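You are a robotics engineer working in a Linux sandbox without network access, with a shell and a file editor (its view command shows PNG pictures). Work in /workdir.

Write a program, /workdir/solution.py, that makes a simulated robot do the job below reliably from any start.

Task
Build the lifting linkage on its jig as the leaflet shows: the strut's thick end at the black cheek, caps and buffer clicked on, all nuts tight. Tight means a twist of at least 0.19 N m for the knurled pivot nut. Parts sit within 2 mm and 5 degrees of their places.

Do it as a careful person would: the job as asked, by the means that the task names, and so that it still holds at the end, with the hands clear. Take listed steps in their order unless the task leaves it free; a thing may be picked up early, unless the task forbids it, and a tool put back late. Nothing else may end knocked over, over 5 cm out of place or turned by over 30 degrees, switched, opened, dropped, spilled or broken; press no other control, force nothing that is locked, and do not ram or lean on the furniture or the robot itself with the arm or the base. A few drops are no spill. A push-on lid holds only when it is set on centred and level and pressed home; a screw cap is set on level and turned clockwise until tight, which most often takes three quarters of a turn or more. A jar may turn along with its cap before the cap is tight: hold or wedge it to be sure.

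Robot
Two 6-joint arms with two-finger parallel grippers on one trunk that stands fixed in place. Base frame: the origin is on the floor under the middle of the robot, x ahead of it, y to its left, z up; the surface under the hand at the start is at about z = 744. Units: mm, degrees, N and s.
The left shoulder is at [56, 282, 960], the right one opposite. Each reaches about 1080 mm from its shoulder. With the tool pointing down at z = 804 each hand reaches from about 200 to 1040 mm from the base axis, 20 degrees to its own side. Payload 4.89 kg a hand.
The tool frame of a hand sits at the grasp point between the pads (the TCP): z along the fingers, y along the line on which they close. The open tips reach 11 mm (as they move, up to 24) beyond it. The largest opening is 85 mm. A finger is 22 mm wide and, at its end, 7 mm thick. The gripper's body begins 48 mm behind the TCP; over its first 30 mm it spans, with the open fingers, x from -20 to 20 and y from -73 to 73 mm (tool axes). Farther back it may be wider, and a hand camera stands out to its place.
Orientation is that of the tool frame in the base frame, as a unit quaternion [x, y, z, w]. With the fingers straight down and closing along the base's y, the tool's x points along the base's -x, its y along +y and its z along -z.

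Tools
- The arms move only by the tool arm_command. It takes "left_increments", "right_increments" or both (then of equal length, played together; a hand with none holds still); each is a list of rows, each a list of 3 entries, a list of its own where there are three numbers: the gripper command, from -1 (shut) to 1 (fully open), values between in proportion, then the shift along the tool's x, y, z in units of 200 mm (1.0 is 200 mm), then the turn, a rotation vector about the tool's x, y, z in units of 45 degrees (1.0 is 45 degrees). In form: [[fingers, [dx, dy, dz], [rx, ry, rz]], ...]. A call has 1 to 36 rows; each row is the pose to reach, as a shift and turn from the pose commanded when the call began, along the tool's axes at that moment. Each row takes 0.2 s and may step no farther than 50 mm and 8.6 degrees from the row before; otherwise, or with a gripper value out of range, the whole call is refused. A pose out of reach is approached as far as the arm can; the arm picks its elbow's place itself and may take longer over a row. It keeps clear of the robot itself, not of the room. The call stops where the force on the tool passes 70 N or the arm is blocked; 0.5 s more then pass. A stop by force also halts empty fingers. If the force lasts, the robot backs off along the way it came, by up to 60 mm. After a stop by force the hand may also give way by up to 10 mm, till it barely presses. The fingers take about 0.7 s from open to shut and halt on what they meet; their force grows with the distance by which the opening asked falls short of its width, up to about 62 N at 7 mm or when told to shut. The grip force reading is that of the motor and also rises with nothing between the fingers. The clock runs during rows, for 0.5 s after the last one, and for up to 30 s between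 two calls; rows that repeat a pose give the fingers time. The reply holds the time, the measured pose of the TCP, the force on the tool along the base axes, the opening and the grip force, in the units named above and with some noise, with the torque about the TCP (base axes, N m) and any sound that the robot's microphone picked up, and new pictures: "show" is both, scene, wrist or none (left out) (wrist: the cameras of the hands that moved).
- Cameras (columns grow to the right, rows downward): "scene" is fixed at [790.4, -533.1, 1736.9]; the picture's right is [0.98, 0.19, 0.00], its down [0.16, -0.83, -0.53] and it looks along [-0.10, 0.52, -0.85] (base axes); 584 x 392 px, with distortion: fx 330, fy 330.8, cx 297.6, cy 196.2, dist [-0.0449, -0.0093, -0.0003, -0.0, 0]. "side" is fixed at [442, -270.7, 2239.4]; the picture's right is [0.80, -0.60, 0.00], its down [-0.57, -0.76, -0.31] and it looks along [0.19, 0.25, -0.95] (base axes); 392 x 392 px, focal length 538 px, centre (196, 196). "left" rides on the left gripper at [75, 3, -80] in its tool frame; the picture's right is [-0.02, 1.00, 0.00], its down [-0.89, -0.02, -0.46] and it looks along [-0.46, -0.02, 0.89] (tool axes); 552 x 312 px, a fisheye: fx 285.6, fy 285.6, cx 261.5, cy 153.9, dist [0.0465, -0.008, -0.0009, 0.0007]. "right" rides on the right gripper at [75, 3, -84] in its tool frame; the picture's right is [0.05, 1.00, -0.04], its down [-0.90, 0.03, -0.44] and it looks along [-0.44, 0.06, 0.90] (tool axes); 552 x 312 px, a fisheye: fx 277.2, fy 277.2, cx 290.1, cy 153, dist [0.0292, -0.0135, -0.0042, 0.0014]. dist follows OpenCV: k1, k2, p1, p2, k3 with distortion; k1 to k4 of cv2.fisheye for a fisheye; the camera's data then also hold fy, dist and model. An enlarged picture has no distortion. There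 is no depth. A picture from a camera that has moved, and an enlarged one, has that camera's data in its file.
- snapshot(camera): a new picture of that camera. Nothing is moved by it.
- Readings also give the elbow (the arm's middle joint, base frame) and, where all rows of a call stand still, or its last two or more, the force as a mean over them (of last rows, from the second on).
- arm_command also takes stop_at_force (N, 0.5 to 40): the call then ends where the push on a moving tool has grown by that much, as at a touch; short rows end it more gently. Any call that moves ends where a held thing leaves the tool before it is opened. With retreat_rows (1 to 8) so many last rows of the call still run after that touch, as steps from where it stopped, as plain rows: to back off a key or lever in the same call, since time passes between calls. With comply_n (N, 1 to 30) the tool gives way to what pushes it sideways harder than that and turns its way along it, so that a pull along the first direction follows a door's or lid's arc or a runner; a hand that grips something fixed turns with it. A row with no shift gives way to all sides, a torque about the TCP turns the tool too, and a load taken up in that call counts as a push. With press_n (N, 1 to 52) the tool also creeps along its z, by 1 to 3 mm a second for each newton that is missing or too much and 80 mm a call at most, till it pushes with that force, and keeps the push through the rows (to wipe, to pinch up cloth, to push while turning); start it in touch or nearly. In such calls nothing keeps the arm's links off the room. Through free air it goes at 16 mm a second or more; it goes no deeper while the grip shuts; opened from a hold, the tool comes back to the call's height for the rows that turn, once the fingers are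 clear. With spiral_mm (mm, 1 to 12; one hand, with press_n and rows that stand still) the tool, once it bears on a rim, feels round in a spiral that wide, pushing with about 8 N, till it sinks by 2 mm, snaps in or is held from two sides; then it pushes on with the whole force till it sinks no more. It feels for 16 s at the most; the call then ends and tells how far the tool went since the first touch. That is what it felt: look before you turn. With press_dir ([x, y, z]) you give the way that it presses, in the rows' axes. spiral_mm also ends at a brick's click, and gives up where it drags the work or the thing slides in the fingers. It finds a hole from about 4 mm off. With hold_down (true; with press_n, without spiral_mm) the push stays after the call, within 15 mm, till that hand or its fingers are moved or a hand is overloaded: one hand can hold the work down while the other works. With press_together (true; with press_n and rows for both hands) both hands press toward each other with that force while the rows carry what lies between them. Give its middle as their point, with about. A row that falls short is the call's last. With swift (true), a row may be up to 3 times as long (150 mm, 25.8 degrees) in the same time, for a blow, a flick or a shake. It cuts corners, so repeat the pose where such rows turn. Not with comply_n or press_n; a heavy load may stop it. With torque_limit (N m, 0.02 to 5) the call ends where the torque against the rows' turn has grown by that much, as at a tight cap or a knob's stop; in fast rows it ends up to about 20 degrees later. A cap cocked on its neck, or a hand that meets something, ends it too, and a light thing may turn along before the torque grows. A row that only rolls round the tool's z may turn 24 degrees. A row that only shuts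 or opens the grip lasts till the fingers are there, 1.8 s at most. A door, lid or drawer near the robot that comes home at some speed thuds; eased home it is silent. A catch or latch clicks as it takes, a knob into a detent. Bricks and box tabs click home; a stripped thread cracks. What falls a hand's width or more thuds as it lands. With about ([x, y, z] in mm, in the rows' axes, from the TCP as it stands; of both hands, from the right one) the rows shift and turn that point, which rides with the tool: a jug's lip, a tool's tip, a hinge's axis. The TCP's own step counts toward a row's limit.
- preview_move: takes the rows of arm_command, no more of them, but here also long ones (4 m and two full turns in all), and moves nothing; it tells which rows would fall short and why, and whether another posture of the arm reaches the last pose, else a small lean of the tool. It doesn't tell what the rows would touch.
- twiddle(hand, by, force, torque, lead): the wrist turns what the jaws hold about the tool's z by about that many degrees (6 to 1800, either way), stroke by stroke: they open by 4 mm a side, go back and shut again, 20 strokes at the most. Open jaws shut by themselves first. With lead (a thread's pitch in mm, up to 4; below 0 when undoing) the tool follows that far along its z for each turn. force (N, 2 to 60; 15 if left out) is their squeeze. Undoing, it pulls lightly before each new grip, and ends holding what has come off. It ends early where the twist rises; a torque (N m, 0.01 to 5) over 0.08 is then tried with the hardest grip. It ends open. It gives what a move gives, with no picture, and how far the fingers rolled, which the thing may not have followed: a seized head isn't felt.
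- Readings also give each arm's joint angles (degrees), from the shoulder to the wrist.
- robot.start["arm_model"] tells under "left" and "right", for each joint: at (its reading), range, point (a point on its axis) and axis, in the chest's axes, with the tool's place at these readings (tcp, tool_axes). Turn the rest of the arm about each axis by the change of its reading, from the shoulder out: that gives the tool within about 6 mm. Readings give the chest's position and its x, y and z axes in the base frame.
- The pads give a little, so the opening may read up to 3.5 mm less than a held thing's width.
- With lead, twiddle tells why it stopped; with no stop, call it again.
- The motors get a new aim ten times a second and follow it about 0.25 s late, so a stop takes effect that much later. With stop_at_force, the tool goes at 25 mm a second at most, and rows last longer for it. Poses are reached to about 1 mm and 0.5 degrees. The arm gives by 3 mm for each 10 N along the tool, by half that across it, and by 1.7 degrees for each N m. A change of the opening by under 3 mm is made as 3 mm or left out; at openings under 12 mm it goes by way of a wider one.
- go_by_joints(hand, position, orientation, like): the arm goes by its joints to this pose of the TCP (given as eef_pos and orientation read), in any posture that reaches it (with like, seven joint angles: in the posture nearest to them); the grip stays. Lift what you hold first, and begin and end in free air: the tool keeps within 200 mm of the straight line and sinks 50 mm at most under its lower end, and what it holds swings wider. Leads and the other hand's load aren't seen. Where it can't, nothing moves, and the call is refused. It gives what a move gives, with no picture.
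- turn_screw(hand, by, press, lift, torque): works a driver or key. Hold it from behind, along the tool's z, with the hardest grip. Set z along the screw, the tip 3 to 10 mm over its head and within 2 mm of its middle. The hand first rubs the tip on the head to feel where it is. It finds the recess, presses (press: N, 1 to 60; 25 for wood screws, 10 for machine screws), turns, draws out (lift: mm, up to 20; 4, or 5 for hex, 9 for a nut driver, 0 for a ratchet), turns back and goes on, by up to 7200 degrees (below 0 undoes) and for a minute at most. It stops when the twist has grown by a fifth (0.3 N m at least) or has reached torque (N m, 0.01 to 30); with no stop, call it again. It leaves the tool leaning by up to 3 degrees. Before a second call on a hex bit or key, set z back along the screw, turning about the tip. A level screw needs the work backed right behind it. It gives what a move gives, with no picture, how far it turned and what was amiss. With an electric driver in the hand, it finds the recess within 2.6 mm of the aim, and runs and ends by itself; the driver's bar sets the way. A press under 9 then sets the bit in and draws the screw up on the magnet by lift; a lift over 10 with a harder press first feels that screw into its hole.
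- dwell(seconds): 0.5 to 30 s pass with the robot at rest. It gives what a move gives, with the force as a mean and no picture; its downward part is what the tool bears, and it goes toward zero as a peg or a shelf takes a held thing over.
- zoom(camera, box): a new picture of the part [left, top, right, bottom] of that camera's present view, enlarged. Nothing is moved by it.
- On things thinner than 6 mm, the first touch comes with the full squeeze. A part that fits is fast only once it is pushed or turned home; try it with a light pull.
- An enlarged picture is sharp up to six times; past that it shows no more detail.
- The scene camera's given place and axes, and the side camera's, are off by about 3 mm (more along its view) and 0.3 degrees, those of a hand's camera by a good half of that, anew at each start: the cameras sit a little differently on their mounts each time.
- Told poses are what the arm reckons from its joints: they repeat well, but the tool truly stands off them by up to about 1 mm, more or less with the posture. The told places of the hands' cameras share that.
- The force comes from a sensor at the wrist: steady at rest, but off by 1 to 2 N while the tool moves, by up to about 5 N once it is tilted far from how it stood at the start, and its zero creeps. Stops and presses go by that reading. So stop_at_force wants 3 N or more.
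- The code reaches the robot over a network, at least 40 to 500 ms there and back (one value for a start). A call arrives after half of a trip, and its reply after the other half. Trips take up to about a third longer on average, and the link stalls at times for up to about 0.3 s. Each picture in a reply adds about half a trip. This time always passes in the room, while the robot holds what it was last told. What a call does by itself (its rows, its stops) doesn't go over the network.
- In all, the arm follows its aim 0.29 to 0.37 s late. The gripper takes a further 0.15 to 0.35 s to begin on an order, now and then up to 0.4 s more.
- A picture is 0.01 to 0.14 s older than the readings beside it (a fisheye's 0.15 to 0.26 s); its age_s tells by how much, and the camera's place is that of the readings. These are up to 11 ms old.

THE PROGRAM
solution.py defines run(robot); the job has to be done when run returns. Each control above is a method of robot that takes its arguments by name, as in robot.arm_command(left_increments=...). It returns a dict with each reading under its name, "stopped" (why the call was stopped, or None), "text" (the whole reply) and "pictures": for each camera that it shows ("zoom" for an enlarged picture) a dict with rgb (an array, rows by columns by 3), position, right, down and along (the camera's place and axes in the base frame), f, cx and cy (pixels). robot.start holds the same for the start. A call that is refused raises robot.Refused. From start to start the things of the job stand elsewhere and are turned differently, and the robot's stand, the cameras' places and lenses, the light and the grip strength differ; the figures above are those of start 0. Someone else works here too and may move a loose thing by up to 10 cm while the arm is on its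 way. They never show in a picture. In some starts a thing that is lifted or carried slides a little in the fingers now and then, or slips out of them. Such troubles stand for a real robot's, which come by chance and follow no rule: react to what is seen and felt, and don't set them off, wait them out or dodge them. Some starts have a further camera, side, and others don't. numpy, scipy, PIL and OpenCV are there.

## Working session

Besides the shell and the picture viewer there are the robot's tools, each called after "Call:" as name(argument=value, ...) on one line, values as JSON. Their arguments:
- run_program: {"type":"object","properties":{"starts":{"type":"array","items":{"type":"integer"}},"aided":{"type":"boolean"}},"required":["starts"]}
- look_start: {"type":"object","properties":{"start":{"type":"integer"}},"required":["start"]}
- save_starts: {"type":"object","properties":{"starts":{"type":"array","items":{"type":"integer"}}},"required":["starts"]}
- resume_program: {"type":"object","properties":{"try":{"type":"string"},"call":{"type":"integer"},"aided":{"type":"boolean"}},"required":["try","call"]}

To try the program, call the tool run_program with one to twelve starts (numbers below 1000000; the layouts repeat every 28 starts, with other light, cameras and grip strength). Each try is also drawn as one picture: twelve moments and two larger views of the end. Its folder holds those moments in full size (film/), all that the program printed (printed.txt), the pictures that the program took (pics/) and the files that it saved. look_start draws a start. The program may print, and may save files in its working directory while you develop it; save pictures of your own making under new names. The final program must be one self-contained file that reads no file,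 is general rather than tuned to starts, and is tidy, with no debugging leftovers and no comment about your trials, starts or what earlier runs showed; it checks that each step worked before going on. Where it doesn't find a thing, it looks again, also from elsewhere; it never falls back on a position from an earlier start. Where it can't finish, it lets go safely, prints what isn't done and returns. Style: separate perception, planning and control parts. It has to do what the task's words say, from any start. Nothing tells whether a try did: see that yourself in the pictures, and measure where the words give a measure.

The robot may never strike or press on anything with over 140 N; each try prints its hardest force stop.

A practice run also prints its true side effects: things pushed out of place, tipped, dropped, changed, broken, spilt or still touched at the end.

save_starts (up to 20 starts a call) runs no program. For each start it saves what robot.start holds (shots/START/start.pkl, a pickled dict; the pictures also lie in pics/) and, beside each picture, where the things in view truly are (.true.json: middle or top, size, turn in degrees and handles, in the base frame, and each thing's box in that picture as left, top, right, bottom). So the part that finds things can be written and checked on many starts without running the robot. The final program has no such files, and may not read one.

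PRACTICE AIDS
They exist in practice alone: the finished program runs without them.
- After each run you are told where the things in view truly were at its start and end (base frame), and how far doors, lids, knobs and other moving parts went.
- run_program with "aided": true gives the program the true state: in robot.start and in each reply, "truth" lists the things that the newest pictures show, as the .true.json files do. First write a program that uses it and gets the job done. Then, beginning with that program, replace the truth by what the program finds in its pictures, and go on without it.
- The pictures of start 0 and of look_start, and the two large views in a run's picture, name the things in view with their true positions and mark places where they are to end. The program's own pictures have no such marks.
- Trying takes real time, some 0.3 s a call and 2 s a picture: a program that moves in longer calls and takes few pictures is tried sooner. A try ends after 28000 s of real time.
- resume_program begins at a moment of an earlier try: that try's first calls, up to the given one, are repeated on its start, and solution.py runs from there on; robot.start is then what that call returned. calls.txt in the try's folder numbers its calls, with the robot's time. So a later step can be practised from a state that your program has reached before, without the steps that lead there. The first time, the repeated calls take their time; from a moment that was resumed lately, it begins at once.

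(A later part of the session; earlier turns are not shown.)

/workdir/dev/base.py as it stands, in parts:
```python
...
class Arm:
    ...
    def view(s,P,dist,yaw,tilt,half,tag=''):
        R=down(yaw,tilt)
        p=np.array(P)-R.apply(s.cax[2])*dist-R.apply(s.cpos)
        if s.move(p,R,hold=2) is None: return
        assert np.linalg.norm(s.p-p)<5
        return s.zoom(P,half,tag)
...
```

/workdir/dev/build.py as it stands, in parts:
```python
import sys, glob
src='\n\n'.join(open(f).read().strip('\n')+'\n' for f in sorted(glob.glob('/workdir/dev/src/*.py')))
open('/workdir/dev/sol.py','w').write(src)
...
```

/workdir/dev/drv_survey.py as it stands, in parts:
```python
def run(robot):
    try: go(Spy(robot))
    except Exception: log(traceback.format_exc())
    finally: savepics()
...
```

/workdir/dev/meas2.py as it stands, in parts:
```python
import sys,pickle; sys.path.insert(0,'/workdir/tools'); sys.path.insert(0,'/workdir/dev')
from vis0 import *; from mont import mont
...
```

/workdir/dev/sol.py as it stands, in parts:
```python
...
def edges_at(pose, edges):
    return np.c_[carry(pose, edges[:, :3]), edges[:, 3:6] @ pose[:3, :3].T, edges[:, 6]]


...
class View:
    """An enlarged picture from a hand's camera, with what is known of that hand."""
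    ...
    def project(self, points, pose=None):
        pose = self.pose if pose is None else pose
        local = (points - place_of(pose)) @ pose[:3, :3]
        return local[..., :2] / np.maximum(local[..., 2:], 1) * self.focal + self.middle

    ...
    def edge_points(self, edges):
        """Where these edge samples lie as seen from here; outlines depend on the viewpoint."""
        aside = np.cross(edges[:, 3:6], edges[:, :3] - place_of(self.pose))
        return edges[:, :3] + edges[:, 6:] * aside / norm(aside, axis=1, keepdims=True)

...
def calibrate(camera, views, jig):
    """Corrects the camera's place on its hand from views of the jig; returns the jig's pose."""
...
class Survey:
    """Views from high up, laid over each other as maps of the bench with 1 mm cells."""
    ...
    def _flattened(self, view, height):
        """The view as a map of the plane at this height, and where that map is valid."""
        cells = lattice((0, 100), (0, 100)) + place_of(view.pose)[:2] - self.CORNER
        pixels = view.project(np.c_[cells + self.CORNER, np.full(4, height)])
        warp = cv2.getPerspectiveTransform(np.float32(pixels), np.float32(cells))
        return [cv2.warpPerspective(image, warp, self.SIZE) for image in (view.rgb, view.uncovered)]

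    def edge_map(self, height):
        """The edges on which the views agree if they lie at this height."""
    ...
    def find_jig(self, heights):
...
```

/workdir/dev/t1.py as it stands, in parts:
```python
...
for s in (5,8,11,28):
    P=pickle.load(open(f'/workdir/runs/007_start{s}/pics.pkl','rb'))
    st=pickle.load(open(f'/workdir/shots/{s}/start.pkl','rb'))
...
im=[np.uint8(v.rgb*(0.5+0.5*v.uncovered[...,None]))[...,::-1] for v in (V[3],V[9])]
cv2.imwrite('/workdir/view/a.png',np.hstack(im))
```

Call:
run_program(starts=[0,1,2,3,4,5,6,7,8,9])

```text
start 0: the program ran to its end; ended at 95 s after 57 calls; force stops 0; side effects: none; picture: runs/008_start0/film.png
truly, at the start (base frame, mm): pinned column cheek middle [965.0, -79.0, 773.0], turned -68.0 degrees; outer column cheek middle [770.0, 573.0, 761.0], turned -110.0 degrees; flanged bush middle [800.0, -298.0, 757.0], turned -162.0 degrees; flanged bush middle [509.0, 207.0, 757.0], turned 39.0 degrees; pinned head cheek middle [765.0, 397.0, 773.0], turned -106.0 degrees; outer head cheek middle [867.0, -256.0, 761.0], turned -124.0 degrees; flanged bush middle [812.0, -110.0, 757.0], turned 148.0 degrees; flanged bush middle [638.0, -281.0, 757.0], turned 179.0 degrees; gas strut middle [633.0, -73.0, 764.0], turned -75.0 degrees; linkage bar middle [548.0, 291.0, 755.0], turned -70.0 degrees; linkage bar middle [647.0, 260.0, 755.0], turned -73.0 degrees; eye cap middle [541.0, 578.0, 749.0], turned 20.0 degrees; knurled pivot nut middle [690.0, 500.0, 750.0], turned 56.0 degrees; knurled pivot nut middle [684.0, -72.0, 750.0], turned 57.0 degrees; eye cap middle [830.0, -170.0, 749.0], turned -177.0 degrees; knurled pivot nut middle [700.0, -332.0, 750.0], turned 117.0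 degrees
truly, at the end (base frame, mm): pinned column cheek middle [965.0, -79.0, 773.0], turned -68.0 degrees; outer column cheek middle [770.0, 573.0, 761.0], turned -110.0 degrees; flanged bush middle [800.0, -298.0, 757.0], turned -162.0 degrees; flanged bush middle [509.0, 207.0, 757.0], turned 39.0 degrees; pinned head cheek middle [765.0, 397.0, 773.0], turned -106.0 degrees; outer head cheek middle [867.0, -256.0, 761.0], turned -124.0 degrees; flanged bush middle [812.0, -110.0, 757.0], turned 148.0 degrees; flanged bush middle [638.0, -281.0, 757.0], turned 179.0 degrees; gas strut middle [633.0, -73.0, 764.0], turned -75.0 degrees; linkage bar middle [548.0, 291.0, 755.0], turned -70.0 degrees; linkage bar middle [647.0, 260.0, 755.0], turned -73.0 degrees; eye cap middle [541.0, 578.0, 749.0], turned 20.0 degrees; knurled pivot nut middle [690.0, 500.0, 750.0], turned 56.0 degrees; knurled pivot nut middle [684.0, -72.0, 750.0], turned 57.0 degrees; eye cap middle [830.0, -170.0, 749.0], turned -177.0 degrees; knurled pivot nut middle [700.0, -332.0, 750.0], turned 117.0 degrees

start 1: the program ran to its end; ended at 90 s after 57 calls; force stops 0; side effects: none; picture: runs/008_start1/film.png
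truly, at the start (base frame, mm): pinned column cheek middle [714.0, 351.0, 763.0], turned -91.0 degrees; outer column cheek middle [856.0, -232.0, 750.0], turned 149.0 degrees; flanged bush middle [515.0, 6.0, 747.0], turned 33.0 degrees; flanged bush middle [613.0, 14.0, 747.0], turned 164.0 degrees; pinned head cheek middle [824.0, -162.0, 763.0], turned -66.0 degrees; outer head cheek middle [649.0, 448.0, 750.0], turned 82.0 degrees; flanged bush middle [491.0, -134.0, 747.0], turned 153.0 degrees; flanged bush middle [722.0, -341.0, 747.0], turned -104.0 degrees; gas strut middle [584.0, -171.0, 755.0], turned -74.0 degrees; linkage bar middle [430.0, 262.0, 746.0], turned -80.0 degrees; linkage bar middle [530.0, 223.0, 746.0], turned -87.0 degrees; eye cap middle [619.0, -123.0, 739.0], turned -89.0 degrees; knurled pivot nut middle [435.0, 486.0, 741.0], turned -74.0 degrees; knurled pivot nut middle [499.0, 507.0, 741.0], turned -75.0 degrees; eye cap middle [694.0, -252.0, 739.0], turned 117.0 degrees; knurled pivot nut middle [560.0, -391.0, 741.0], turned 135.0 degrees
truly, at the end (base frame, mm): pinned column cheek middle [714.0, 351.0, 763.0], turned -91.0 degrees; outer column cheek middle [856.0, -232.0, 750.0], turned 149.0 degrees; flanged bush middle [515.0, 6.0, 747.0], turned 33.0 degrees; flanged bush middle [613.0, 14.0, 747.0], turned 164.0 degrees; pinned head cheek middle [824.0, -162.0, 763.0], turned -66.0 degrees; outer head cheek middle [649.0, 448.0, 750.0], turned 82.0 degrees; flanged bush middle [491.0, -134.0, 747.0], turned 153.0 degrees; flanged bush middle [722.0, -341.0, 747.0], turned -104.0 degrees; gas strut middle [584.0, -171.0, 755.0], turned -74.0 degrees; linkage bar middle [430.0, 262.0, 746.0], turned -80.0 degrees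; linkage bar middle [530.0, 223.0, 746.0], turned -87.0 degrees; eye cap middle [619.0, -123.0, 739.0], turned -89.0 degrees; knurled pivot nut middle [435.0, 486.0, 741.0], turned -74.0 degrees; knurled pivot nut middle [499.0, 507.0, 741.0], turned -75.0 degrees; eye cap middle [694.0, -252.0, 739.0], turned 117.0 degrees; knurled pivot nut middle [560.0, -391.0, 741.0], turned 135.0 degrees

start 2: the program ran to its end; ended at 109 s after 57 calls; force stops 0; side effects: none; picture: runs/008_start2/film.png
truly, at the start (base frame, mm): pinned column cheek middle [700.0, 305.0, 772.0], turned -76.0 degrees; outer column cheek middle [715.0, -375.0, 759.0], turned 48.0 degrees; flanged bush middle [467.0, 59.0, 756.0], turned 70.0 degrees; flanged bush middle [538.0, -384.0, 756.0], turned -7.0 degrees; pinned head cheek middle [777.0, -263.0, 772.0], turned -114.0 degrees; outer head cheek middle [781.0, 429.0, 759.0], turned -25.0 degrees; flanged bush middle [621.0, -483.0, 756.0], turned 147.0 degrees; flanged bush middle [617.0, -343.0, 756.0], turned 34.0 degrees; gas strut middle [494.0, -136.0, 764.0], turned -91.0 degrees; linkage bar middle [534.0, 204.0, 755.0], turned -95.0 degrees; linkage bar middle [584.0, 147.0, 755.0], turned -93.0 degrees; eye cap middle [583.0, 393.0, 748.0], turned 114.0 degrees; knurled pivot nut middle [541.0, -275.0, 750.0], turned 109.0 degrees; knurled pivot nut middle [669.0, 461.0, 750.0], turned -25.0 degrees; eye cap middle [592.0, -233.0, 748.0], turned -110.0 degrees; knurled pivot nut middle [498.0, -465.0, 750.0], turned 133.0 degrees
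truly, at the end (base frame, mm): pinned column cheek middle [700.0, 305.0, 772.0], turned -76.0 degrees; outer column cheek middle [715.0, -375.0, 759.0], turned 48.0 degrees; flanged bush middle [467.0, 59.0, 756.0], turned 70.0 degrees; flanged bush middle [538.0, -384.0, 756.0], turned -7.0 degrees; pinned head cheek middle [777.0, -263.0, 772.0], turned -114.0 degrees; outer head cheek middle [781.0, 429.0, 759.0], turned -25.0 degrees; flanged bush middle [621.0, -483.0, 756.0], turned 147.0 degrees; flanged bush middle [617.0, -343.0, 756.0], turned 34.0 degrees; gas strut middle [494.0, -136.0, 764.0], turned -91.0 degrees; linkage bar middle [534.0, 204.0, 755.0], turned -95.0 degrees; linkage bar middle [584.0, 147.0, 755.0], turned -93.0 degrees; eye cap middle [583.0, 393.0, 748.0], turned 114.0 degrees; knurled pivot nut middle [541.0, -275.0, 750.0], turned 109.0 degrees; knurled pivot nut middle [669.0, 461.0, 750.0], turned -25.0 degrees; eye cap middle [592.0, -233.0, 748.0], turned -110.0 degrees; knurled pivot nut middle [498.0, -465.0, 750.0], turned 133.0 degrees

start 3: the program ran to its end; ended at 99 s after 57 calls; force stops 0; side effects: none; picture: runs/008_start3/film.png
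truly, at the start (base frame, mm): pinned column cheek middle [861.0, 177.0, 766.0], turned 56.0 degrees; outer column cheek middle [796.0, -467.0, 755.0], turned -53.0 degrees; flanged bush middle [684.0, -73.0, 751.0], turned -74.0 degrees; flanged bush middle [546.0, -123.0, 751.0], turned -1.0 degrees; pinned head cheek middle [760.0, -324.0, 766.0], turned -101.0 degrees; outer head cheek middle [889.0, 293.0, 755.0], turned 45.0 degrees; flanged bush middle [680.0, -140.0, 751.0], turned -92.0 degrees; flanged bush middle [667.0, -230.0, 751.0], turned 160.0 degrees; gas strut middle [581.0, -215.0, 758.0], turned -102.0 degrees; linkage bar middle [639.0, 165.0, 749.0], turned -96.0 degrees; linkage bar middle [722.0, 120.0, 749.0], turned -111.0 degrees; eye cap middle [671.0, -445.0, 743.0], turned 75.0 degrees; knurled pivot nut middle [616.0, -409.0, 744.0], turned 58.0 degrees; knurled pivot nut middle [927.0, 376.0, 744.0], turned 50.0 degrees; eye cap middle [676.0, 425.0, 743.0], turned 51.0 degrees; knurled pivot nut middle [646.0, -172.0, 744.0], turned -97.0 degrees
truly, at the end (base frame, mm): pinned column cheek middle [861.0, 177.0, 766.0], turned 56.0 degrees; outer column cheek middle [796.0, -467.0, 755.0], turned -53.0 degrees; flanged bush middle [684.0, -73.0, 751.0], turned -74.0 degrees; flanged bush middle [546.0, -123.0, 751.0], turned -1.0 degrees; pinned head cheek middle [760.0, -324.0, 766.0], turned -101.0 degrees; outer head cheek middle [889.0, 293.0, 755.0], turned 45.0 degrees; flanged bush middle [680.0, -140.0, 751.0], turned -92.0 degrees; flanged bush middle [667.0, -230.0, 751.0], turned 160.0 degrees; gas strut middle [581.0, -215.0, 758.0], turned -102.0 degrees; linkage bar middle [639.0, 165.0, 749.0], turned -96.0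 degrees; linkage bar middle [722.0, 120.0, 749.0], turned -111.0 degrees; eye cap middle [671.0, -445.0, 743.0], turned 75.0 degrees; knurled pivot nut middle [616.0, -409.0, 744.0], turned 58.0 degrees; knurled pivot nut middle [927.0, 376.0, 744.0], turned 50.0 degrees; eye cap middle [676.0, 425.0, 743.0], turned 51.0 degrees; knurled pivot nut middle [646.0, -172.0, 744.0], turned -97.0 degrees

start 4: the program ran to its end; ended at 98 s after 57 calls; force stops 0; side effects: none; picture: runs/008_start4/film.png
truly, at the start (base frame, mm): pinned column cheek middle [922.0, 187.0, 770.0], turned -108.0 degrees; outer column cheek middle [661.0, -438.0, 758.0], turned -19.0 degrees; flanged bush middle [572.0, -70.0, 755.0], turned -84.0 degrees; flanged bush middle [543.0, -226.0, 755.0], turned 97.0 degrees; pinned head cheek middle [642.0, -299.0, 770.0], turned 74.0 degrees; outer head cheek middle [860.0, 331.0, 758.0], turned 137.0 degrees; flanged bush middle [553.0, -109.0, 755.0], turned -104.0 degrees; flanged bush middle [448.0, -419.0, 755.0], turned 60.0 degrees; gas strut middle [474.0, -195.0, 762.0], turned -106.0 degrees; linkage bar middle [570.0, 196.0, 753.0], turned -114.0 degrees; linkage bar middle [643.0, 137.0, 753.0], turned -98.0 degrees; eye cap middle [605.0, -127.0, 747.0], turned 164.0 degrees; knurled pivot nut middle [739.0, 326.0, 748.0], turned 169.0 degrees; knurled pivot nut middle [657.0, 461.0, 748.0], turned -4.0 degrees; eye cap middle [489.0, -385.0, 747.0], turned -166.0 degrees; knurled pivot nut middle [532.0, -304.0, 748.0], turned 66.0 degrees
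truly, at the end (base frame, mm): pinned column cheek middle [922.0, 187.0, 770.0], turned -108.0 degrees; outer column cheek middle [661.0, -438.0, 758.0], turned -19.0 degrees; flanged bush middle [572.0, -70.0, 755.0], turned -84.0 degrees; flanged bush middle [543.0, -226.0, 755.0], turned 97.0 degrees; pinned head cheek middle [642.0, -299.0, 770.0], turned 74.0 degrees; outer head cheek middle [860.0, 331.0, 758.0], turned 137.0 degrees; flanged bush middle [553.0, -109.0, 755.0], turned -104.0 degrees; flanged bush middle [448.0, -419.0, 755.0], turned 60.0 degrees; gas strut middle [474.0, -195.0, 762.0], turned -106.0 degrees; linkage bar middle [570.0, 196.0, 753.0], turned -114.0 degrees; linkage bar middle [643.0, 137.0, 753.0], turned -98.0 degrees; eye cap middle [605.0, -127.0, 747.0], turned 164.0 degrees; knurled pivot nut middle [739.0, 326.0, 748.0], turned 169.0 degrees; knurled pivot nut middle [657.0, 461.0, 748.0], turned -4.0 degrees; eye cap middle [489.0, -385.0, 747.0], turned -166.0 degrees; knurled pivot nut middle [532.0, -304.0, 748.0], turned 66.0 degrees

start 5: the program ran to its end; ended at 93 s after 57 calls; force stops 0; side effects: none; picture: runs/008_start5/film.png
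truly, at the start (base frame, mm): pinned column cheek middle [793.0, 235.0, 771.0], turned 105.0 degrees; outer column cheek middle [793.0, 383.0, 759.0], turned -31.0 degrees; flanged bush middle [610.0, -35.0, 755.0], turned -100.0 degrees; flanged bush middle [624.0, -104.0, 755.0], turned -74.0 degrees; pinned head cheek middle [816.0, -289.0, 771.0], turned -76.0 degrees; outer head cheek middle [673.0, -422.0, 759.0], turned -51.0 degrees; flanged bush middle [691.0, -259.0, 755.0], turned -102.0 degrees; flanged bush middle [559.0, -441.0, 755.0], turned -95.0 degrees; gas strut middle [516.0, -264.0, 752.0], turned -84.0 degrees; linkage bar middle [555.0, 118.0, 754.0], turned -105.0 degrees; linkage bar middle [644.0, 183.0, 754.0], turned -110.0 degrees; eye cap middle [604.0, -236.0, 747.0], turned -163.0 degrees; knurled pivot nut middle [640.0, -322.0, 749.0], turned -115.0 degrees; knurled pivot nut middle [618.0, 335.0, 749.0], turned -26.0 degrees; eye cap middle [537.0, 310.0, 747.0], turned 88.0 degrees; knurled pivot nut middle [575.0, -550.0, 749.0], turned -85.0 degrees
truly, at the end (base frame, mm): pinned column cheek middle [793.0, 235.0, 771.0], turned 105.0 degrees; outer column cheek middle [793.0, 383.0, 759.0], turned -31.0 degrees; flanged bush middle [610.0, -35.0, 755.0], turned -100.0 degrees; flanged bush middle [624.0, -104.0, 755.0], turned -74.0 degrees; pinned head cheek middle [816.0, -289.0, 771.0], turned -76.0 degrees; outer head cheek middle [673.0, -422.0, 759.0], turned -51.0 degrees; flanged bush middle [691.0, -259.0, 755.0], turned -102.0 degrees; flanged bush middle [559.0, -441.0, 755.0], turned -95.0 degrees; gas strut middle [516.0, -264.0, 752.0], turned -84.0 degrees; linkage bar middle [555.0, 118.0, 754.0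], turned -105.0 degrees; linkage bar middle [644.0, 183.0, 754.0], turned -110.0 degrees; eye cap middle [604.0, -236.0, 747.0], turned -163.0 degrees; knurled pivot nut middle [640.0, -322.0, 749.0], turned -115.0 degrees; knurled pivot nut middle [618.0, 335.0, 749.0], turned -26.0 degrees; eye cap middle [537.0, 310.0, 747.0], turned 88.0 degrees; knurled pivot nut middle [575.0, -550.0, 749.0], turned -85.0 degrees

start 6: the program ran to its end; ended at 84 s after 52 calls; force stops 0; side effects: none; picture: runs/008_start6/film.png
truly, at the start (base frame, mm): pinned column cheek middle [890.0, 132.0, 775.0], turned 87.0 degrees; outer column cheek middle [935.0, 239.0, 762.0], turned 16.0 degrees; flanged bush middle [631.0, -420.0, 760.0], turned -55.0 degrees; flanged bush middle [720.0, -365.0, 760.0], turned -142.0 degrees; pinned head cheek middle [803.0, -431.0, 775.0], turned 58.0 degrees; outer head cheek middle [746.0, -543.0, 762.0], turned -22.0 degrees; flanged bush middle [594.0, -121.0, 760.0], turned -61.0 degrees; flanged bush middle [695.0, -108.0, 760.0], turned 99.0 degrees; gas strut middle [583.0, -306.0, 767.0], turned -117.0 degrees; linkage bar middle [675.0, 54.0, 758.0], turned -107.0 degrees; linkage bar middle [743.0, 92.0, 758.0], turned -108.0 degrees; eye cap middle [795.0, 395.0, 752.0], turned 95.0 degrees; knurled pivot nut middle [670.0, -293.0, 753.0], turned -88.0 degrees; knurled pivot nut middle [747.0, 314.0, 753.0], turned -86.0 degrees; eye cap middle [630.0, -354.0, 752.0], turned -79.0 degrees; knurled pivot nut middle [544.0, -484.0, 753.0], turned -147.0 degrees
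truly, at the end (base frame, mm): pinned column cheek middle [890.0, 132.0, 775.0], turned 87.0 degrees; outer column cheek middle [935.0, 239.0, 762.0], turned 16.0 degrees; flanged bush middle [631.0, -420.0, 760.0], turned -55.0 degrees; flanged bush middle [720.0, -365.0, 760.0], turned -142.0 degrees; pinned head cheek middle [803.0, -431.0, 775.0], turned 58.0 degrees; outer head cheek middle [746.0, -543.0, 762.0], turned -22.0 degrees; flanged bush middle [594.0, -121.0, 760.0], turned -61.0 degrees; flanged bush middle [695.0, -108.0, 760.0], turned 99.0 degrees; gas strut middle [583.0, -306.0, 767.0], turned -117.0 degrees; linkage bar middle [675.0, 54.0, 758.0], turned -107.0 degrees; linkage bar middle [743.0, 92.0, 758.0], turned -108.0 degrees; eye cap middle [795.0, 395.0, 752.0], turned 95.0 degrees; knurled pivot nut middle [670.0, -293.0, 753.0], turned -88.0 degrees; knurled pivot nut middle [747.0, 314.0, 753.0], turned -86.0 degrees; eye cap middle [630.0, -354.0, 752.0], turned -79.0 degrees; knurled pivot nut middle [544.0, -484.0, 753.0], turned -147.0 degrees

start 7: the program ran to its end; ended at 81 s after 52 calls; force stops 0; side effects: none; picture: runs/008_start7/film.png
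truly, at the start (base frame, mm): pinned column cheek middle [911.0, -341.0, 773.0], turned -95.0 degrees; outer column cheek middle [923.0, 311.0, 761.0], turned 36.0 degrees; flanged bush middle [810.0, 160.0, 758.0], turned 64.0 degrees; flanged bush middle [728.0, -79.0, 758.0], turned -93.0 degrees; pinned head cheek middle [919.0, 190.0, 773.0], turned 74.0 degrees; outer head cheek middle [901.0, -462.0, 761.0], turned 95.0 degrees; flanged bush middle [729.0, -151.0, 758.0], turned 40.0 degrees; flanged bush middle [755.0, -346.0, 758.0], turned 146.0 degrees; gas strut middle [646.0, -229.0, 765.0], turned -95.0 degrees; linkage bar middle [656.0, 134.0, 756.0], turned -101.0 degrees; linkage bar middle [740.0, 127.0, 756.0], turned -98.0 degrees; eye cap middle [666.0, 337.0, 750.0], turned 25.0 degrees; knurled pivot nut middle [731.0, -236.0, 751.0], turned 109.0 degrees; knurled pivot nut middle [924.0, 431.0, 751.0], turned -32.0 degrees; eye cap middle [723.0, -280.0, 750.0], turned -11.0 degrees; knurled pivot nut middle [606.0, -426.0, 751.0], turned -3.0 degrees
truly, at the end (base frame, mm): pinned column cheek middle [911.0, -341.0, 773.0], turned -95.0 degrees; outer column cheek middle [923.0, 311.0, 761.0], turned 36.0 degrees; flanged bush middle [810.0, 160.0, 758.0], turned 64.0 degrees; flanged bush middle [728.0, -79.0, 758.0], turned -93.0 degrees; pinned head cheek middle [919.0, 190.0, 773.0], turned 74.0 degrees; outer head cheek middle [901.0, -462.0, 761.0], turned 95.0 degrees; flanged bush middle [729.0, -151.0, 758.0], turned 40.0 degrees; flanged bush middle [755.0, -346.0, 758.0], turned 146.0 degrees; gas strut middle [646.0, -229.0, 765.0], turned -95.0 degrees; linkage bar middle [656.0, 134.0, 756.0], turned -101.0 degrees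; linkage bar middle [740.0, 127.0, 756.0], turned -98.0 degrees; eye cap middle [666.0, 337.0, 750.0], turned 25.0 degrees; knurled pivot nut middle [731.0, -236.0, 751.0], turned 109.0 degrees; knurled pivot nut middle [924.0, 431.0, 751.0], turned -32.0 degrees; eye cap middle [723.0, -280.0, 750.0], turned -11.0 degrees; knurled pivot nut middle [606.0, -426.0, 751.0], turned -3.0 degrees

start 8: the program ran to its end; ended at 94 s after 57 calls; force stops 0; side effects: none; picture: runs/008_start8/film.png
truly, at the start (base frame, mm): pinned column cheek middle [830.0, 144.0, 759.0], turned -74.0 degrees; outer column cheek middle [758.0, -541.0, 748.0], turned -135.0 degrees; flanged bush middle [629.0, -526.0, 744.0], turned -21.0 degrees; flanged bush middle [693.0, -375.0, 744.0], turned -112.0 degrees; pinned head cheek middle [907.0, -383.0, 759.0], turned 50.0 degrees; outer head cheek middle [864.0, 225.0, 748.0], turned -10.0 degrees; flanged bush middle [657.0, -136.0, 744.0], turned 167.0 degrees; flanged bush middle [611.0, -400.0, 744.0], turned 76.0 degrees; gas strut middle [599.0, -222.0, 748.0], turned -32.0 degrees; linkage bar middle [590.0, 53.0, 742.0], turned -102.0 degrees; linkage bar middle [675.0, 72.0, 742.0], turned -95.0 degrees; eye cap middle [517.0, -471.0, 736.0], turned 44.0 degrees; knurled pivot nut middle [638.0, 293.0, 737.0], turned -146.0 degrees; knurled pivot nut middle [807.0, 358.0, 737.0], turned -60.0 degrees; eye cap middle [746.0, -377.0, 736.0], turned 19.0 degrees; knurled pivot nut middle [591.0, -327.0, 737.0], turned -111.0 degrees
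truly, at the end (base frame, mm): pinned column cheek middle [830.0, 144.0, 759.0], turned -74.0 degrees; outer column cheek middle [758.0, -541.0, 748.0], turned -135.0 degrees; flanged bush middle [629.0, -526.0, 744.0], turned -21.0 degrees; flanged bush middle [693.0, -375.0, 744.0], turned -112.0 degrees; pinned head cheek middle [907.0, -383.0, 759.0], turned 50.0 degrees; outer head cheek middle [864.0, 225.0, 748.0], turned -10.0 degrees; flanged bush middle [657.0, -136.0, 744.0], turned 167.0 degrees; flanged bush middle [611.0, -400.0, 744.0], turned 76.0 degrees; gas strut middle [599.0, -222.0, 748.0], turned -32.0 degrees; linkage bar middle [590.0, 53.0, 742.0], turned -102.0 degrees; linkage bar middle [675.0, 72.0, 742.0], turned -95.0 degrees; eye cap middle [517.0, -471.0, 736.0], turned 44.0 degrees; knurled pivot nut middle [638.0, 293.0, 737.0], turned -146.0 degrees; knurled pivot nut middle [807.0, 358.0, 737.0], turned -60.0 degrees; eye cap middle [746.0, -377.0, 736.0], turned 19.0 degrees; knurled pivot nut middle [591.0, -327.0, 737.0], turned -111.0 degrees

start 9: the program ran to its end; ended at 108 s after 57 calls; force stops 0; side effects: none; picture: runs/008_start9/film.png
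truly, at the start (base frame, mm): pinned column cheek middle [768.0, 203.0, 765.0], turned 86.0 degrees; outer column cheek middle [830.0, 295.0, 752.0], turned -86.0 degrees; flanged bush middle [660.0, -148.0, 749.0], turned -152.0 degrees; flanged bush middle [643.0, -202.0, 749.0], turned 159.0 degrees; pinned head cheek middle [856.0, -330.0, 765.0], turned -85.0 degrees; outer head cheek middle [800.0, -489.0, 752.0], turned -6.0 degrees; flanged bush middle [545.0, -396.0, 749.0], turned -16.0 degrees; flanged bush middle [573.0, -549.0, 749.0], turned 54.0 degrees; gas strut middle [594.0, -240.0, 756.0], turned -94.0 degrees; linkage bar middle [574.0, 158.0, 747.0], turned -91.0 degrees; linkage bar middle [643.0, 76.0, 747.0], turned -94.0 degrees; eye cap middle [702.0, -415.0, 741.0], turned -95.0 degrees; knurled pivot nut middle [652.0, 304.0, 742.0], turned 21.0 degrees; knurled pivot nut middle [681.0, 369.0, 742.0], turned 123.0 degrees; eye cap middle [666.0, -364.0, 741.0], turned 58.0 degrees; knurled pivot nut middle [792.0, -393.0, 742.0], turned 3.0 degrees
truly, at the end (base frame, mm): pinned column cheek middle [768.0, 203.0, 765.0], turned 86.0 degrees; outer column cheek middle [830.0, 295.0, 752.0], turned -86.0 degrees; flanged bush middle [660.0, -148.0, 749.0], turned -152.0 degrees; flanged bush middle [643.0, -202.0, 749.0], turned 159.0 degrees; pinned head cheek middle [856.0, -330.0, 765.0], turned -85.0 degrees; outer head cheek middle [800.0, -489.0, 752.0], turned -6.0 degrees; flanged bush middle [545.0, -396.0, 749.0], turned -16.0 degrees; flanged bush middle [573.0, -549.0, 749.0], turned 54.0 degrees; gas strut middle [594.0, -240.0, 756.0], turned -94.0 degrees; linkage bar middle [574.0, 158.0, 747.0], turned -91.0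 degrees; linkage bar middle [643.0, 76.0, 747.0], turned -94.0 degrees; eye cap middle [702.0, -415.0, 741.0], turned -95.0 degrees; knurled pivot nut middle [652.0, 304.0, 742.0], turned 21.0 degrees; knurled pivot nut middle [681.0, 369.0, 742.0], turned 123.0 degrees; eye cap middle [666.0, -364.0, 741.0], turned 58.0 degrees; knurled pivot nut middle [792.0, -393.0, 742.0], turned 3.0 degrees
```

```bash
cd /workdir && for s in 0 1 2 3 4 5 6 7 8 9; do echo "== $s"; grep -E "^(jig|CAL|Trace)" runs/008_start$s/log.txt; done; grep -E "^(err|  corr)" runs/008_start0/log.txt; ls runs/008_start0 runs/008_start0/pics | head -70 | tr '\n' ' '
```

```text
== 0
jig [802.57 139.85 760.79] -79.07611276778441 2.0870694299999997
CAL left [801.44 140.15 755.4 ] -78.89 [ 1.03 -1.12  3.38] [ 0.21  0.01 -0.1 ] spare at pins [228, 151, 76, 11]
CAL right [801.54 140.65 752.87] -78.69 [-1.15 -0.74  2.7 ] [-0.09  0.02 -0.21] spare at pins [-45, -115, 81, 1]
== 1
jig [701.98  99.59 743.59] -80.74781923385278 2.271697943
CAL left [700.74  98.42 744.53] -80.55 [-1.09 -0.84 -1.1 ] [ 0.05  0.05 -0.  ] spare at pins [314, 238, 143, 82]
CAL right [700.83  98.14 745.02] -80.62 [-2.55  0.72 -1.58] [ 0.02 -0.01 -0.05] spare at pins [51, -16, 195, 116]
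== 2
jig [722.85  19.34 753.26] -93.13022686532302 2.0889410230000003
CAL left [721.02  17.16 753.75] -92.65 [-2.47 -2.41 -2.  ] [ 0.02  0.12 -0.12] spare at pins [241, 161, 101, 34]
CAL right [720.61  17.05 754.36] -92.69 [-0.86  0.09 -1.12] [-0.04 -0.15 -0.11] spare at pins [66, 5, 237, 162]
== 3
jig [820.03 -73.72 750.7 ] -101.42841353376565 2.04040141
CAL left [820.76 -76.21 749.72] -100.88 [-1.5  -1.15  0.21] [ 0.1   0.06 -0.17] spare at pins [95, 13, -15, -88]
CAL right [820.22 -74.33 746.39] -100.63 [-2.07 -1.76  1.66] [-0.34  0.07 -0.09] spare at pins [28, -35, 194, 119]
== 4
jig [732.06 -57.07 755.12] -101.75138537316283 2.0305539599999998
CAL left [731.21 -59.35 751.7 ] -101.63 [-1.35 -1.51  1.39] [ 0.07  0.09 -0.01] spare at pins [181, 100, 63, -8]
CAL right [731.61 -58.8  751.43] -101.52 [-2.46 -1.53  2.16] [-0.14  0.06 -0.04] spare at pins [88, 31, 273, 201]
== 5
jig [767.21 -39.35 755.15] -93.23675877718782 2.0324125939999997
CAL left [767.04 -39.34 753.48] -93.27 [-0.46 -0.18  1.15] [-0.03  0.11  0.03] spare at pins [175, 96, 31, -36]
CAL right [766.66 -39.01 751.99] -93.22 [-0.6  -2.34  3.05] [-0.11  0.13 -0.03] spare at pins [67, 2, 218, 141]
== 6
jig [ 842.9  -125.88  758.11] -105.2350293080276 2.114782048
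CAL left [ 843.42 -127.95  758.6 ] -104.01 [-0.5  -2.04 -1.22] [ 0.17 -0.1   0.01] spare at pins [43, -38, -60, -134]
CAL right [ 842.98 -127.84  757.51] -104.13 [-1.85  2.16  1.7 ] [-0.11 -0.04 -0.04] spare at pins [27, -36, 191, 115]
== 7
jig [860.89 -74.69 756.55] -93.50914451601176 1.8895711390000003
CAL left [861.59 -76.15 753.03] -93.47 [-0.96 -2.29  0.73] [-0.19  0.18  0.01] spare at pins [73, -6, -64, -133]
CAL right [861.46 -75.7  755.36] -93.6 [-2.2  -0.19  2.87] [-0.07  0.12 -0.02] spare at pins [9, -60, 140, 60]
== 8
jig [ 778.37 -150.24  744.56] -103.02369843572583 2.173596314
CAL left [ 779.15 -150.88  741.67] -102.98 [-0.56 -1.2   2.86] [-0.02  0.04 -0.07] spare at pins [93, 13, -31, -102]
CAL right [ 779.88 -151.04  740.56] -103.0 [-0.91  0.98  3.78] [0.04 0.04 0.09] spare at pins [98, 35, 258, 181]
== 9
jig [806.72 -86.59 752.64] -92.25565645321315 2.290307532
CAL left [806.7  -87.43 746.46] -92.14 [ 0.49 -1.92 -0.66] [-0.02 -0.08  0.08] spare at pins [121, 44, -33, -98]
CAL right [807.35 -88.04 746.53] -92.35 [-0.74 -1.4   6.43] [ 0.02 -0.1   0.03] spare at pins [65, -4, 194, 113]
err [-0.8 -0.2 -2. ] [-0.13  0.29 -0.1 ] pitch 15 spare 105.51850348361506
err [0.36 0.24 0.54] [-0.03  0.16 -0.05] pitch 0 spare 192.1394532888495
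err [-0.23 -0.2  -0.67] [ 0.32 -0.15  0.17] pitch -20 spare 354.46760711327687
err [-0.16  0.34  0.14] [-0.19 -0.13 -0.2 ] pitch 0 spare 175.2547467722576
  corr [-0.16  0.34  0.34] [ 0.23 -0.12  0.3 ]
  corr [ 0.14 -0.76  0.24] [-0.42  0.4  -0.2 ]
  corr [ 0.14 -0.06  0.14] [ 0.16 -0.03 -0.2 ]
err [ 1.21  0.06 -0.45] [ 0.1  -0.27  0.35] pitch -5 spare 173.071626225013
err [ 0.24 -1.11 -1.93] [-0.24 -0.04 -0.22] pitch 6 spare 30.109270337233966
err [-0.32 -0.77 -0.  ] [ 0.13  0.19 -0.05] pitch 0 spare 39.21845983907508
err [ 0.31  0.39 -0.18] [-0.29 -0.15  0.3 ] pitch -20 spare 190.70304494701986
err [-0.2  -0.51  0.1 ] [ 0.28  0.2  -0.11] pitch 0 spare 40.50971981639441
  corr [ 0.1   0.19 -0.2 ] [-0.12 -0.23 -0.11]
  corr [ 0.2   0.19 -0.  ] [-0.29  0.22 -0.11]
  corr [0.2  0.19 0.1 ] [ 0.16 -0.03  0.3 ]
err [-0.29 -0.31  0.44] [ 0.12 -0.16 -0.11] pitch -5 spare 41.72130648399889
runs/008_start0: calls.txt film film.png log.txt pics pics.pkl printed.txt solution.py  runs/008_start0/pics: 000_left.json 000_left.png 000_right.json 000_right.png 000_scene.json 000_scene.png 000_side.json 000_side.png 001_left.json 001_left.png 002_right.json 002_right.png 006_zoom.json 006_zoom.png 008_zoom.json 008_zoom.png 011_zoom.json 011_zoom.png 013_zoom.json 013_zoom.png 015_zoom.json 015_zoom.png 018_zoom.json 018_zoom.png 022_zoom.json 022_zoom.png 024_zoom.json 024_zoom.png 027_zoom.json 027_zoom.png 029_zoom.json 029_zoom.png 031_zoom.json 031_zoom.png 034_zoom.json 034_zoom.png 039_zoom.json 039_zoom.png 041_zoom.json 041_zoom.png 044_zoom.json 044_zoom.png 050_zoom.json 050_zoom.png 052_zoom.json 052_zoom.png 056_zoom.json 056_zoom.png 059_zoom.json 059_zoom.png 061_zoom.json 061_zoom.png 067_zoom.json 067_zoom.png 070_zoom.json 070_zoom.png 
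```

```bash
cd /workdir && cat runs/008_start0/pics/006_zoom.json; echo; head -12 runs/008_start0/calls.txt | cut -c1-200; head -5 runs/008_start0/log.txt | cut -c1-300; python3 - <<'E'
import pickle,numpy as np
P=pickle.load(open('runs/008_start0/pics.pkl','rb'))
print([p['n'] for p in P]); print(P[0]['picture'])
P=pickle.load(open('runs/006_start2/pics.pkl','rb'))
for t,p in P[:14]: print(t,p['position'],p['along'],p['right'])
E
```

```text
{"position": [539.6, 550.2, 1190.1], "right": [0.0223, 0.9997, -0.012], "down": [0.9854, -0.02, 0.1691], "along": [0.1688, -0.0156, -0.9855], "f": 398.1, "cx": 276.9, "cy": 271.3, "age_s": 0.188}
1 0.1 s snapshot
2 0.3 s snapshot
3 3.3 s arm_command
4 5.9 s arm_command
5 6.0 s zoom
6 8.5 s arm_command
7 8.6 s zoom
8 11.1 s arm_command
9 11.2 s zoom
10 13.5 s arm_command
11 13.6 s zoom
12 16.1 s arm_command
  #3 arm r rows 11  t 3.3 p [419.5, -559.9, 1089.8] F [-0.6, -0.3, 0.2] o 85.3 0.0 
  #4 arm l rows 9  t 5.9 p [585.2, 546.3, 1090.1] F [1.2, -0.5, 0.8] o 85.3 0.0 
  #6 arm l rows 8  t 8.5 p [585.8, 325.5, 1090.2] F [0.5, 0.3, 1.0] o 85.3 0.0 
  #8 arm l rows 8  t 11.1 p [584.7, 106.0, 1089.9] F [1.3, 0.3, 1.5] o 85.3 0.1 
  #10 arm l rows 7  t 13.5 p [773.0, 105.9, 1098.9] F [0.1, -0.3, -0.2] o 85.3 0.1 
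[5, 7, 9, 11, 13, 15, 18, 20, 22, 24, 26, 28, 31, 33, 35, 40, 42, 45, 47, 49, 54, 56]
{'position': array([ 539.6,  550.2, 1190.1]), 'right': array([ 0.0223,  0.9997, -0.012 ]), 'down': array([ 0.9854, -0.02  ,  0.1691]), 'along': array([ 0.1688, -0.0156, -0.9855]), 'f': 398.1, 'cx': 276.9, 'cy': 271.3, 'age_s': 0.188}
pcol [ 692.9  320.5 1029.3] [ 0.0264 -0.0616 -0.9977] [-0.0464  0.9969 -0.0628]
pcol [506.4 320.  943.3] [ 0.7448 -0.0535 -0.6651] [ 0.009   0.9975 -0.0703]
pcol [647.9 492.7 942.6] [ 0.2035 -0.7222 -0.6611] [ 0.9413  0.3302 -0.0709]
pcol [ 686.4  387.9 1016. ] [ 0.0545 -0.3221 -0.9452] [ 0.9272  0.3677 -0.0718]
pcol [ 658.   232.7 1016.6] [ 0.1594  0.2806 -0.9465] [-0.9466  0.3155 -0.0658]
pcol [619.  127.9 942.3] [ 0.3103  0.6785 -0.6658] [-0.9333  0.3508 -0.0775]
jcol [ 720.9  169.6 1014.5] [ 0.0274 -0.0511 -0.9983] [-0.053   0.9972 -0.0525]
jcol [534.1 170.3 927.3] [ 0.7446 -0.0574 -0.6649] [ 0.011   0.9972 -0.0737]
jcol [676.3 343.1 927.4] [ 0.2031 -0.7238 -0.6595] [ 0.9411  0.3303 -0.0727]
jcol [ 714.1  237.5 1001.5] [ 0.0562 -0.3212 -0.9454] [ 0.9266  0.3693 -0.0704]
jcol [ 686.    83.1 1000.8] [ 0.1561  0.2803 -0.9472] [-0.9463  0.3172 -0.0621]
jcol [647.2 -22.6 926.9] [ 0.3135  0.6836 -0.659 ] [-0.933   0.3512 -0.0795]
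jheadL [ 507.9 -106.7  910.8] [ 0.8012 -0.0593 -0.5955] [ 0.0158  0.9969 -0.0779]
jheadL [ 642.6 -222.8  982.9] [ 0.2857  0.386  -0.8772] [-0.8731  0.482  -0.0722]
```

```bash
cd /workdir && cat tools/truth.py tools/mont.py && cat > dev/load.py <<'E'
import sys,glob,pickle,json,time
sys.path[:0]=['/workdir/dev','/workdir/tools']
from sol import *
from mont import mont
from truth import things
np.set_printoptions(suppress=True, precision=2, linewidth=200)
class Cam(HandCamera):
    def __init__(s,told): s.told_mount=s.mount=told; s.white=s.bench=None
def load(run):
    if not run.startswith('/'): run='/workdir/runs/'+run
    P=pickle.load(open(run+'/pics.pkl','rb')); files=sorted(glob.glob(run+'/pics/*_zoom.json'),key=lambda f:int(f.split('/')[-1].split('_')[0]))
    J=[(json.load(open(f)),f) for f in files]
    cams={}; V=[]; k=0
    for p in P:
        pic=dict(p['picture'])
        for kk in range(k,len(J)):
            if np.allclose(J[kk][0]['position'],pic['position']) and np.allclose(J[kk][0]['along'],pic['along']): break
        else: V.append(None); continue
        k=kk+1
        pic['rgb']=cv2.imread(J[kk][1][:-4]+'png')[...,::-1].copy()
        c=cams.setdefault(p['cam'],Cam(p['told'])); c.mount=p['mount']
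        v=View(pic,c,p['opening']); v.n=p['n']; v.file=J[kk][1][:-4]+'png'; V.append(v)
    return V,list(cams.values())
def save(name,rgb): cv2.imwrite('/workdir/view/'+name+'.png',np.uint8(np.clip(rgb,0,255))[...,::-1])
def draw(view,items,img=None,scale=1):
    img=cv2.resize(view.rgb,None,fx=scale,fy=scale,interpolation=cv2.INTER_CUBIC) if img is None else img
    for edges,pose,col in items:
        for u,v in (view.project(view.edge_points(edges_at(pose,edges)))+.5)*scale-.5:
            if 0<=u<img.shape[1]-1 and 0<=v<img.shape[0]-1: img[int(round(v)),int(round(u))]=col
    return img
E
cat > dev/t2.py <<'E'
from load import *
ims=[]
for s in (0,8):
    V,C=load('008_start%d'%s); S=Survey(V[:12]); jig=S.find_jig((742,758))
    for c in C: j=calibrate(c,[v for v in V[12:] if v.camera is c],jig)
    S=Survey(V[:12]); z=j[2,3]-10
    tot=0;cnt=0
    for v in S.views:
        im,ok=S._flattened(v,z+10); tot=tot+im*ok[...,None]; cnt=cnt+ok
    im=tot/np.maximum(cnt,1e-3)[...,None]
    e=norm(S.edge_map(z+12),axis=2)[...,None]*np.ones(3)*400
    e[...,2]+=cnt*15
    ims+= [np.rot90(np.flipud(im)),np.rot90(np.flipud(e))]
save('a',np.vstack(ims[:2])); save('b',np.vstack(ims[2:]))
E
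cd dev && time python3 t2.py
```

```text
import json, glob
def things(s):
    out={}
    for f in glob.glob(f'/workdir/shots/{s}/pics/*.true.json'):
        for t in json.load(open(f))['things']:
            out[(t['name'],tuple(t['centre']))]=t
    return sorted(out.values(), key=lambda t:t['name'])
import sys, cv2, numpy as np
def mont(files, out, cols=3, scale=1.0, label=True):
    ims=[cv2.imread(f) if isinstance(f,str) else f for f in files]
    ims=[cv2.resize(i,None,fx=scale,fy=scale,interpolation=cv2.INTER_CUBIC if scale>1 else cv2.INTER_AREA) for i in ims]
    h=max(i.shape[0] for i in ims); w=max(i.shape[1] for i in ims)
    rows=(len(ims)+cols-1)//cols
    M=np.zeros((rows*h,cols*w,3),np.uint8)
    for k,i in enumerate(ims):
        r,c=divmod(k,cols)
        M[r*h:r*h+i.shape[0],c*w:c*w+i.shape[1]]=i
        if label and isinstance(files[k],str):
            cv2.putText(M,'/'.join(files[k].split('/')[-3:]).replace('/pics',''),(c*w+3,r*h+14),0,0.45,(0,255,255),1)
    cv2.imwrite(out,M)
if __name__=='__main__':
    mont(sys.argv[4:],sys.argv[1],int(sys.argv[2]),float(sys.argv[3]))
real	0m7.661s
user	0m7.997s
sys	0m0.709s
```

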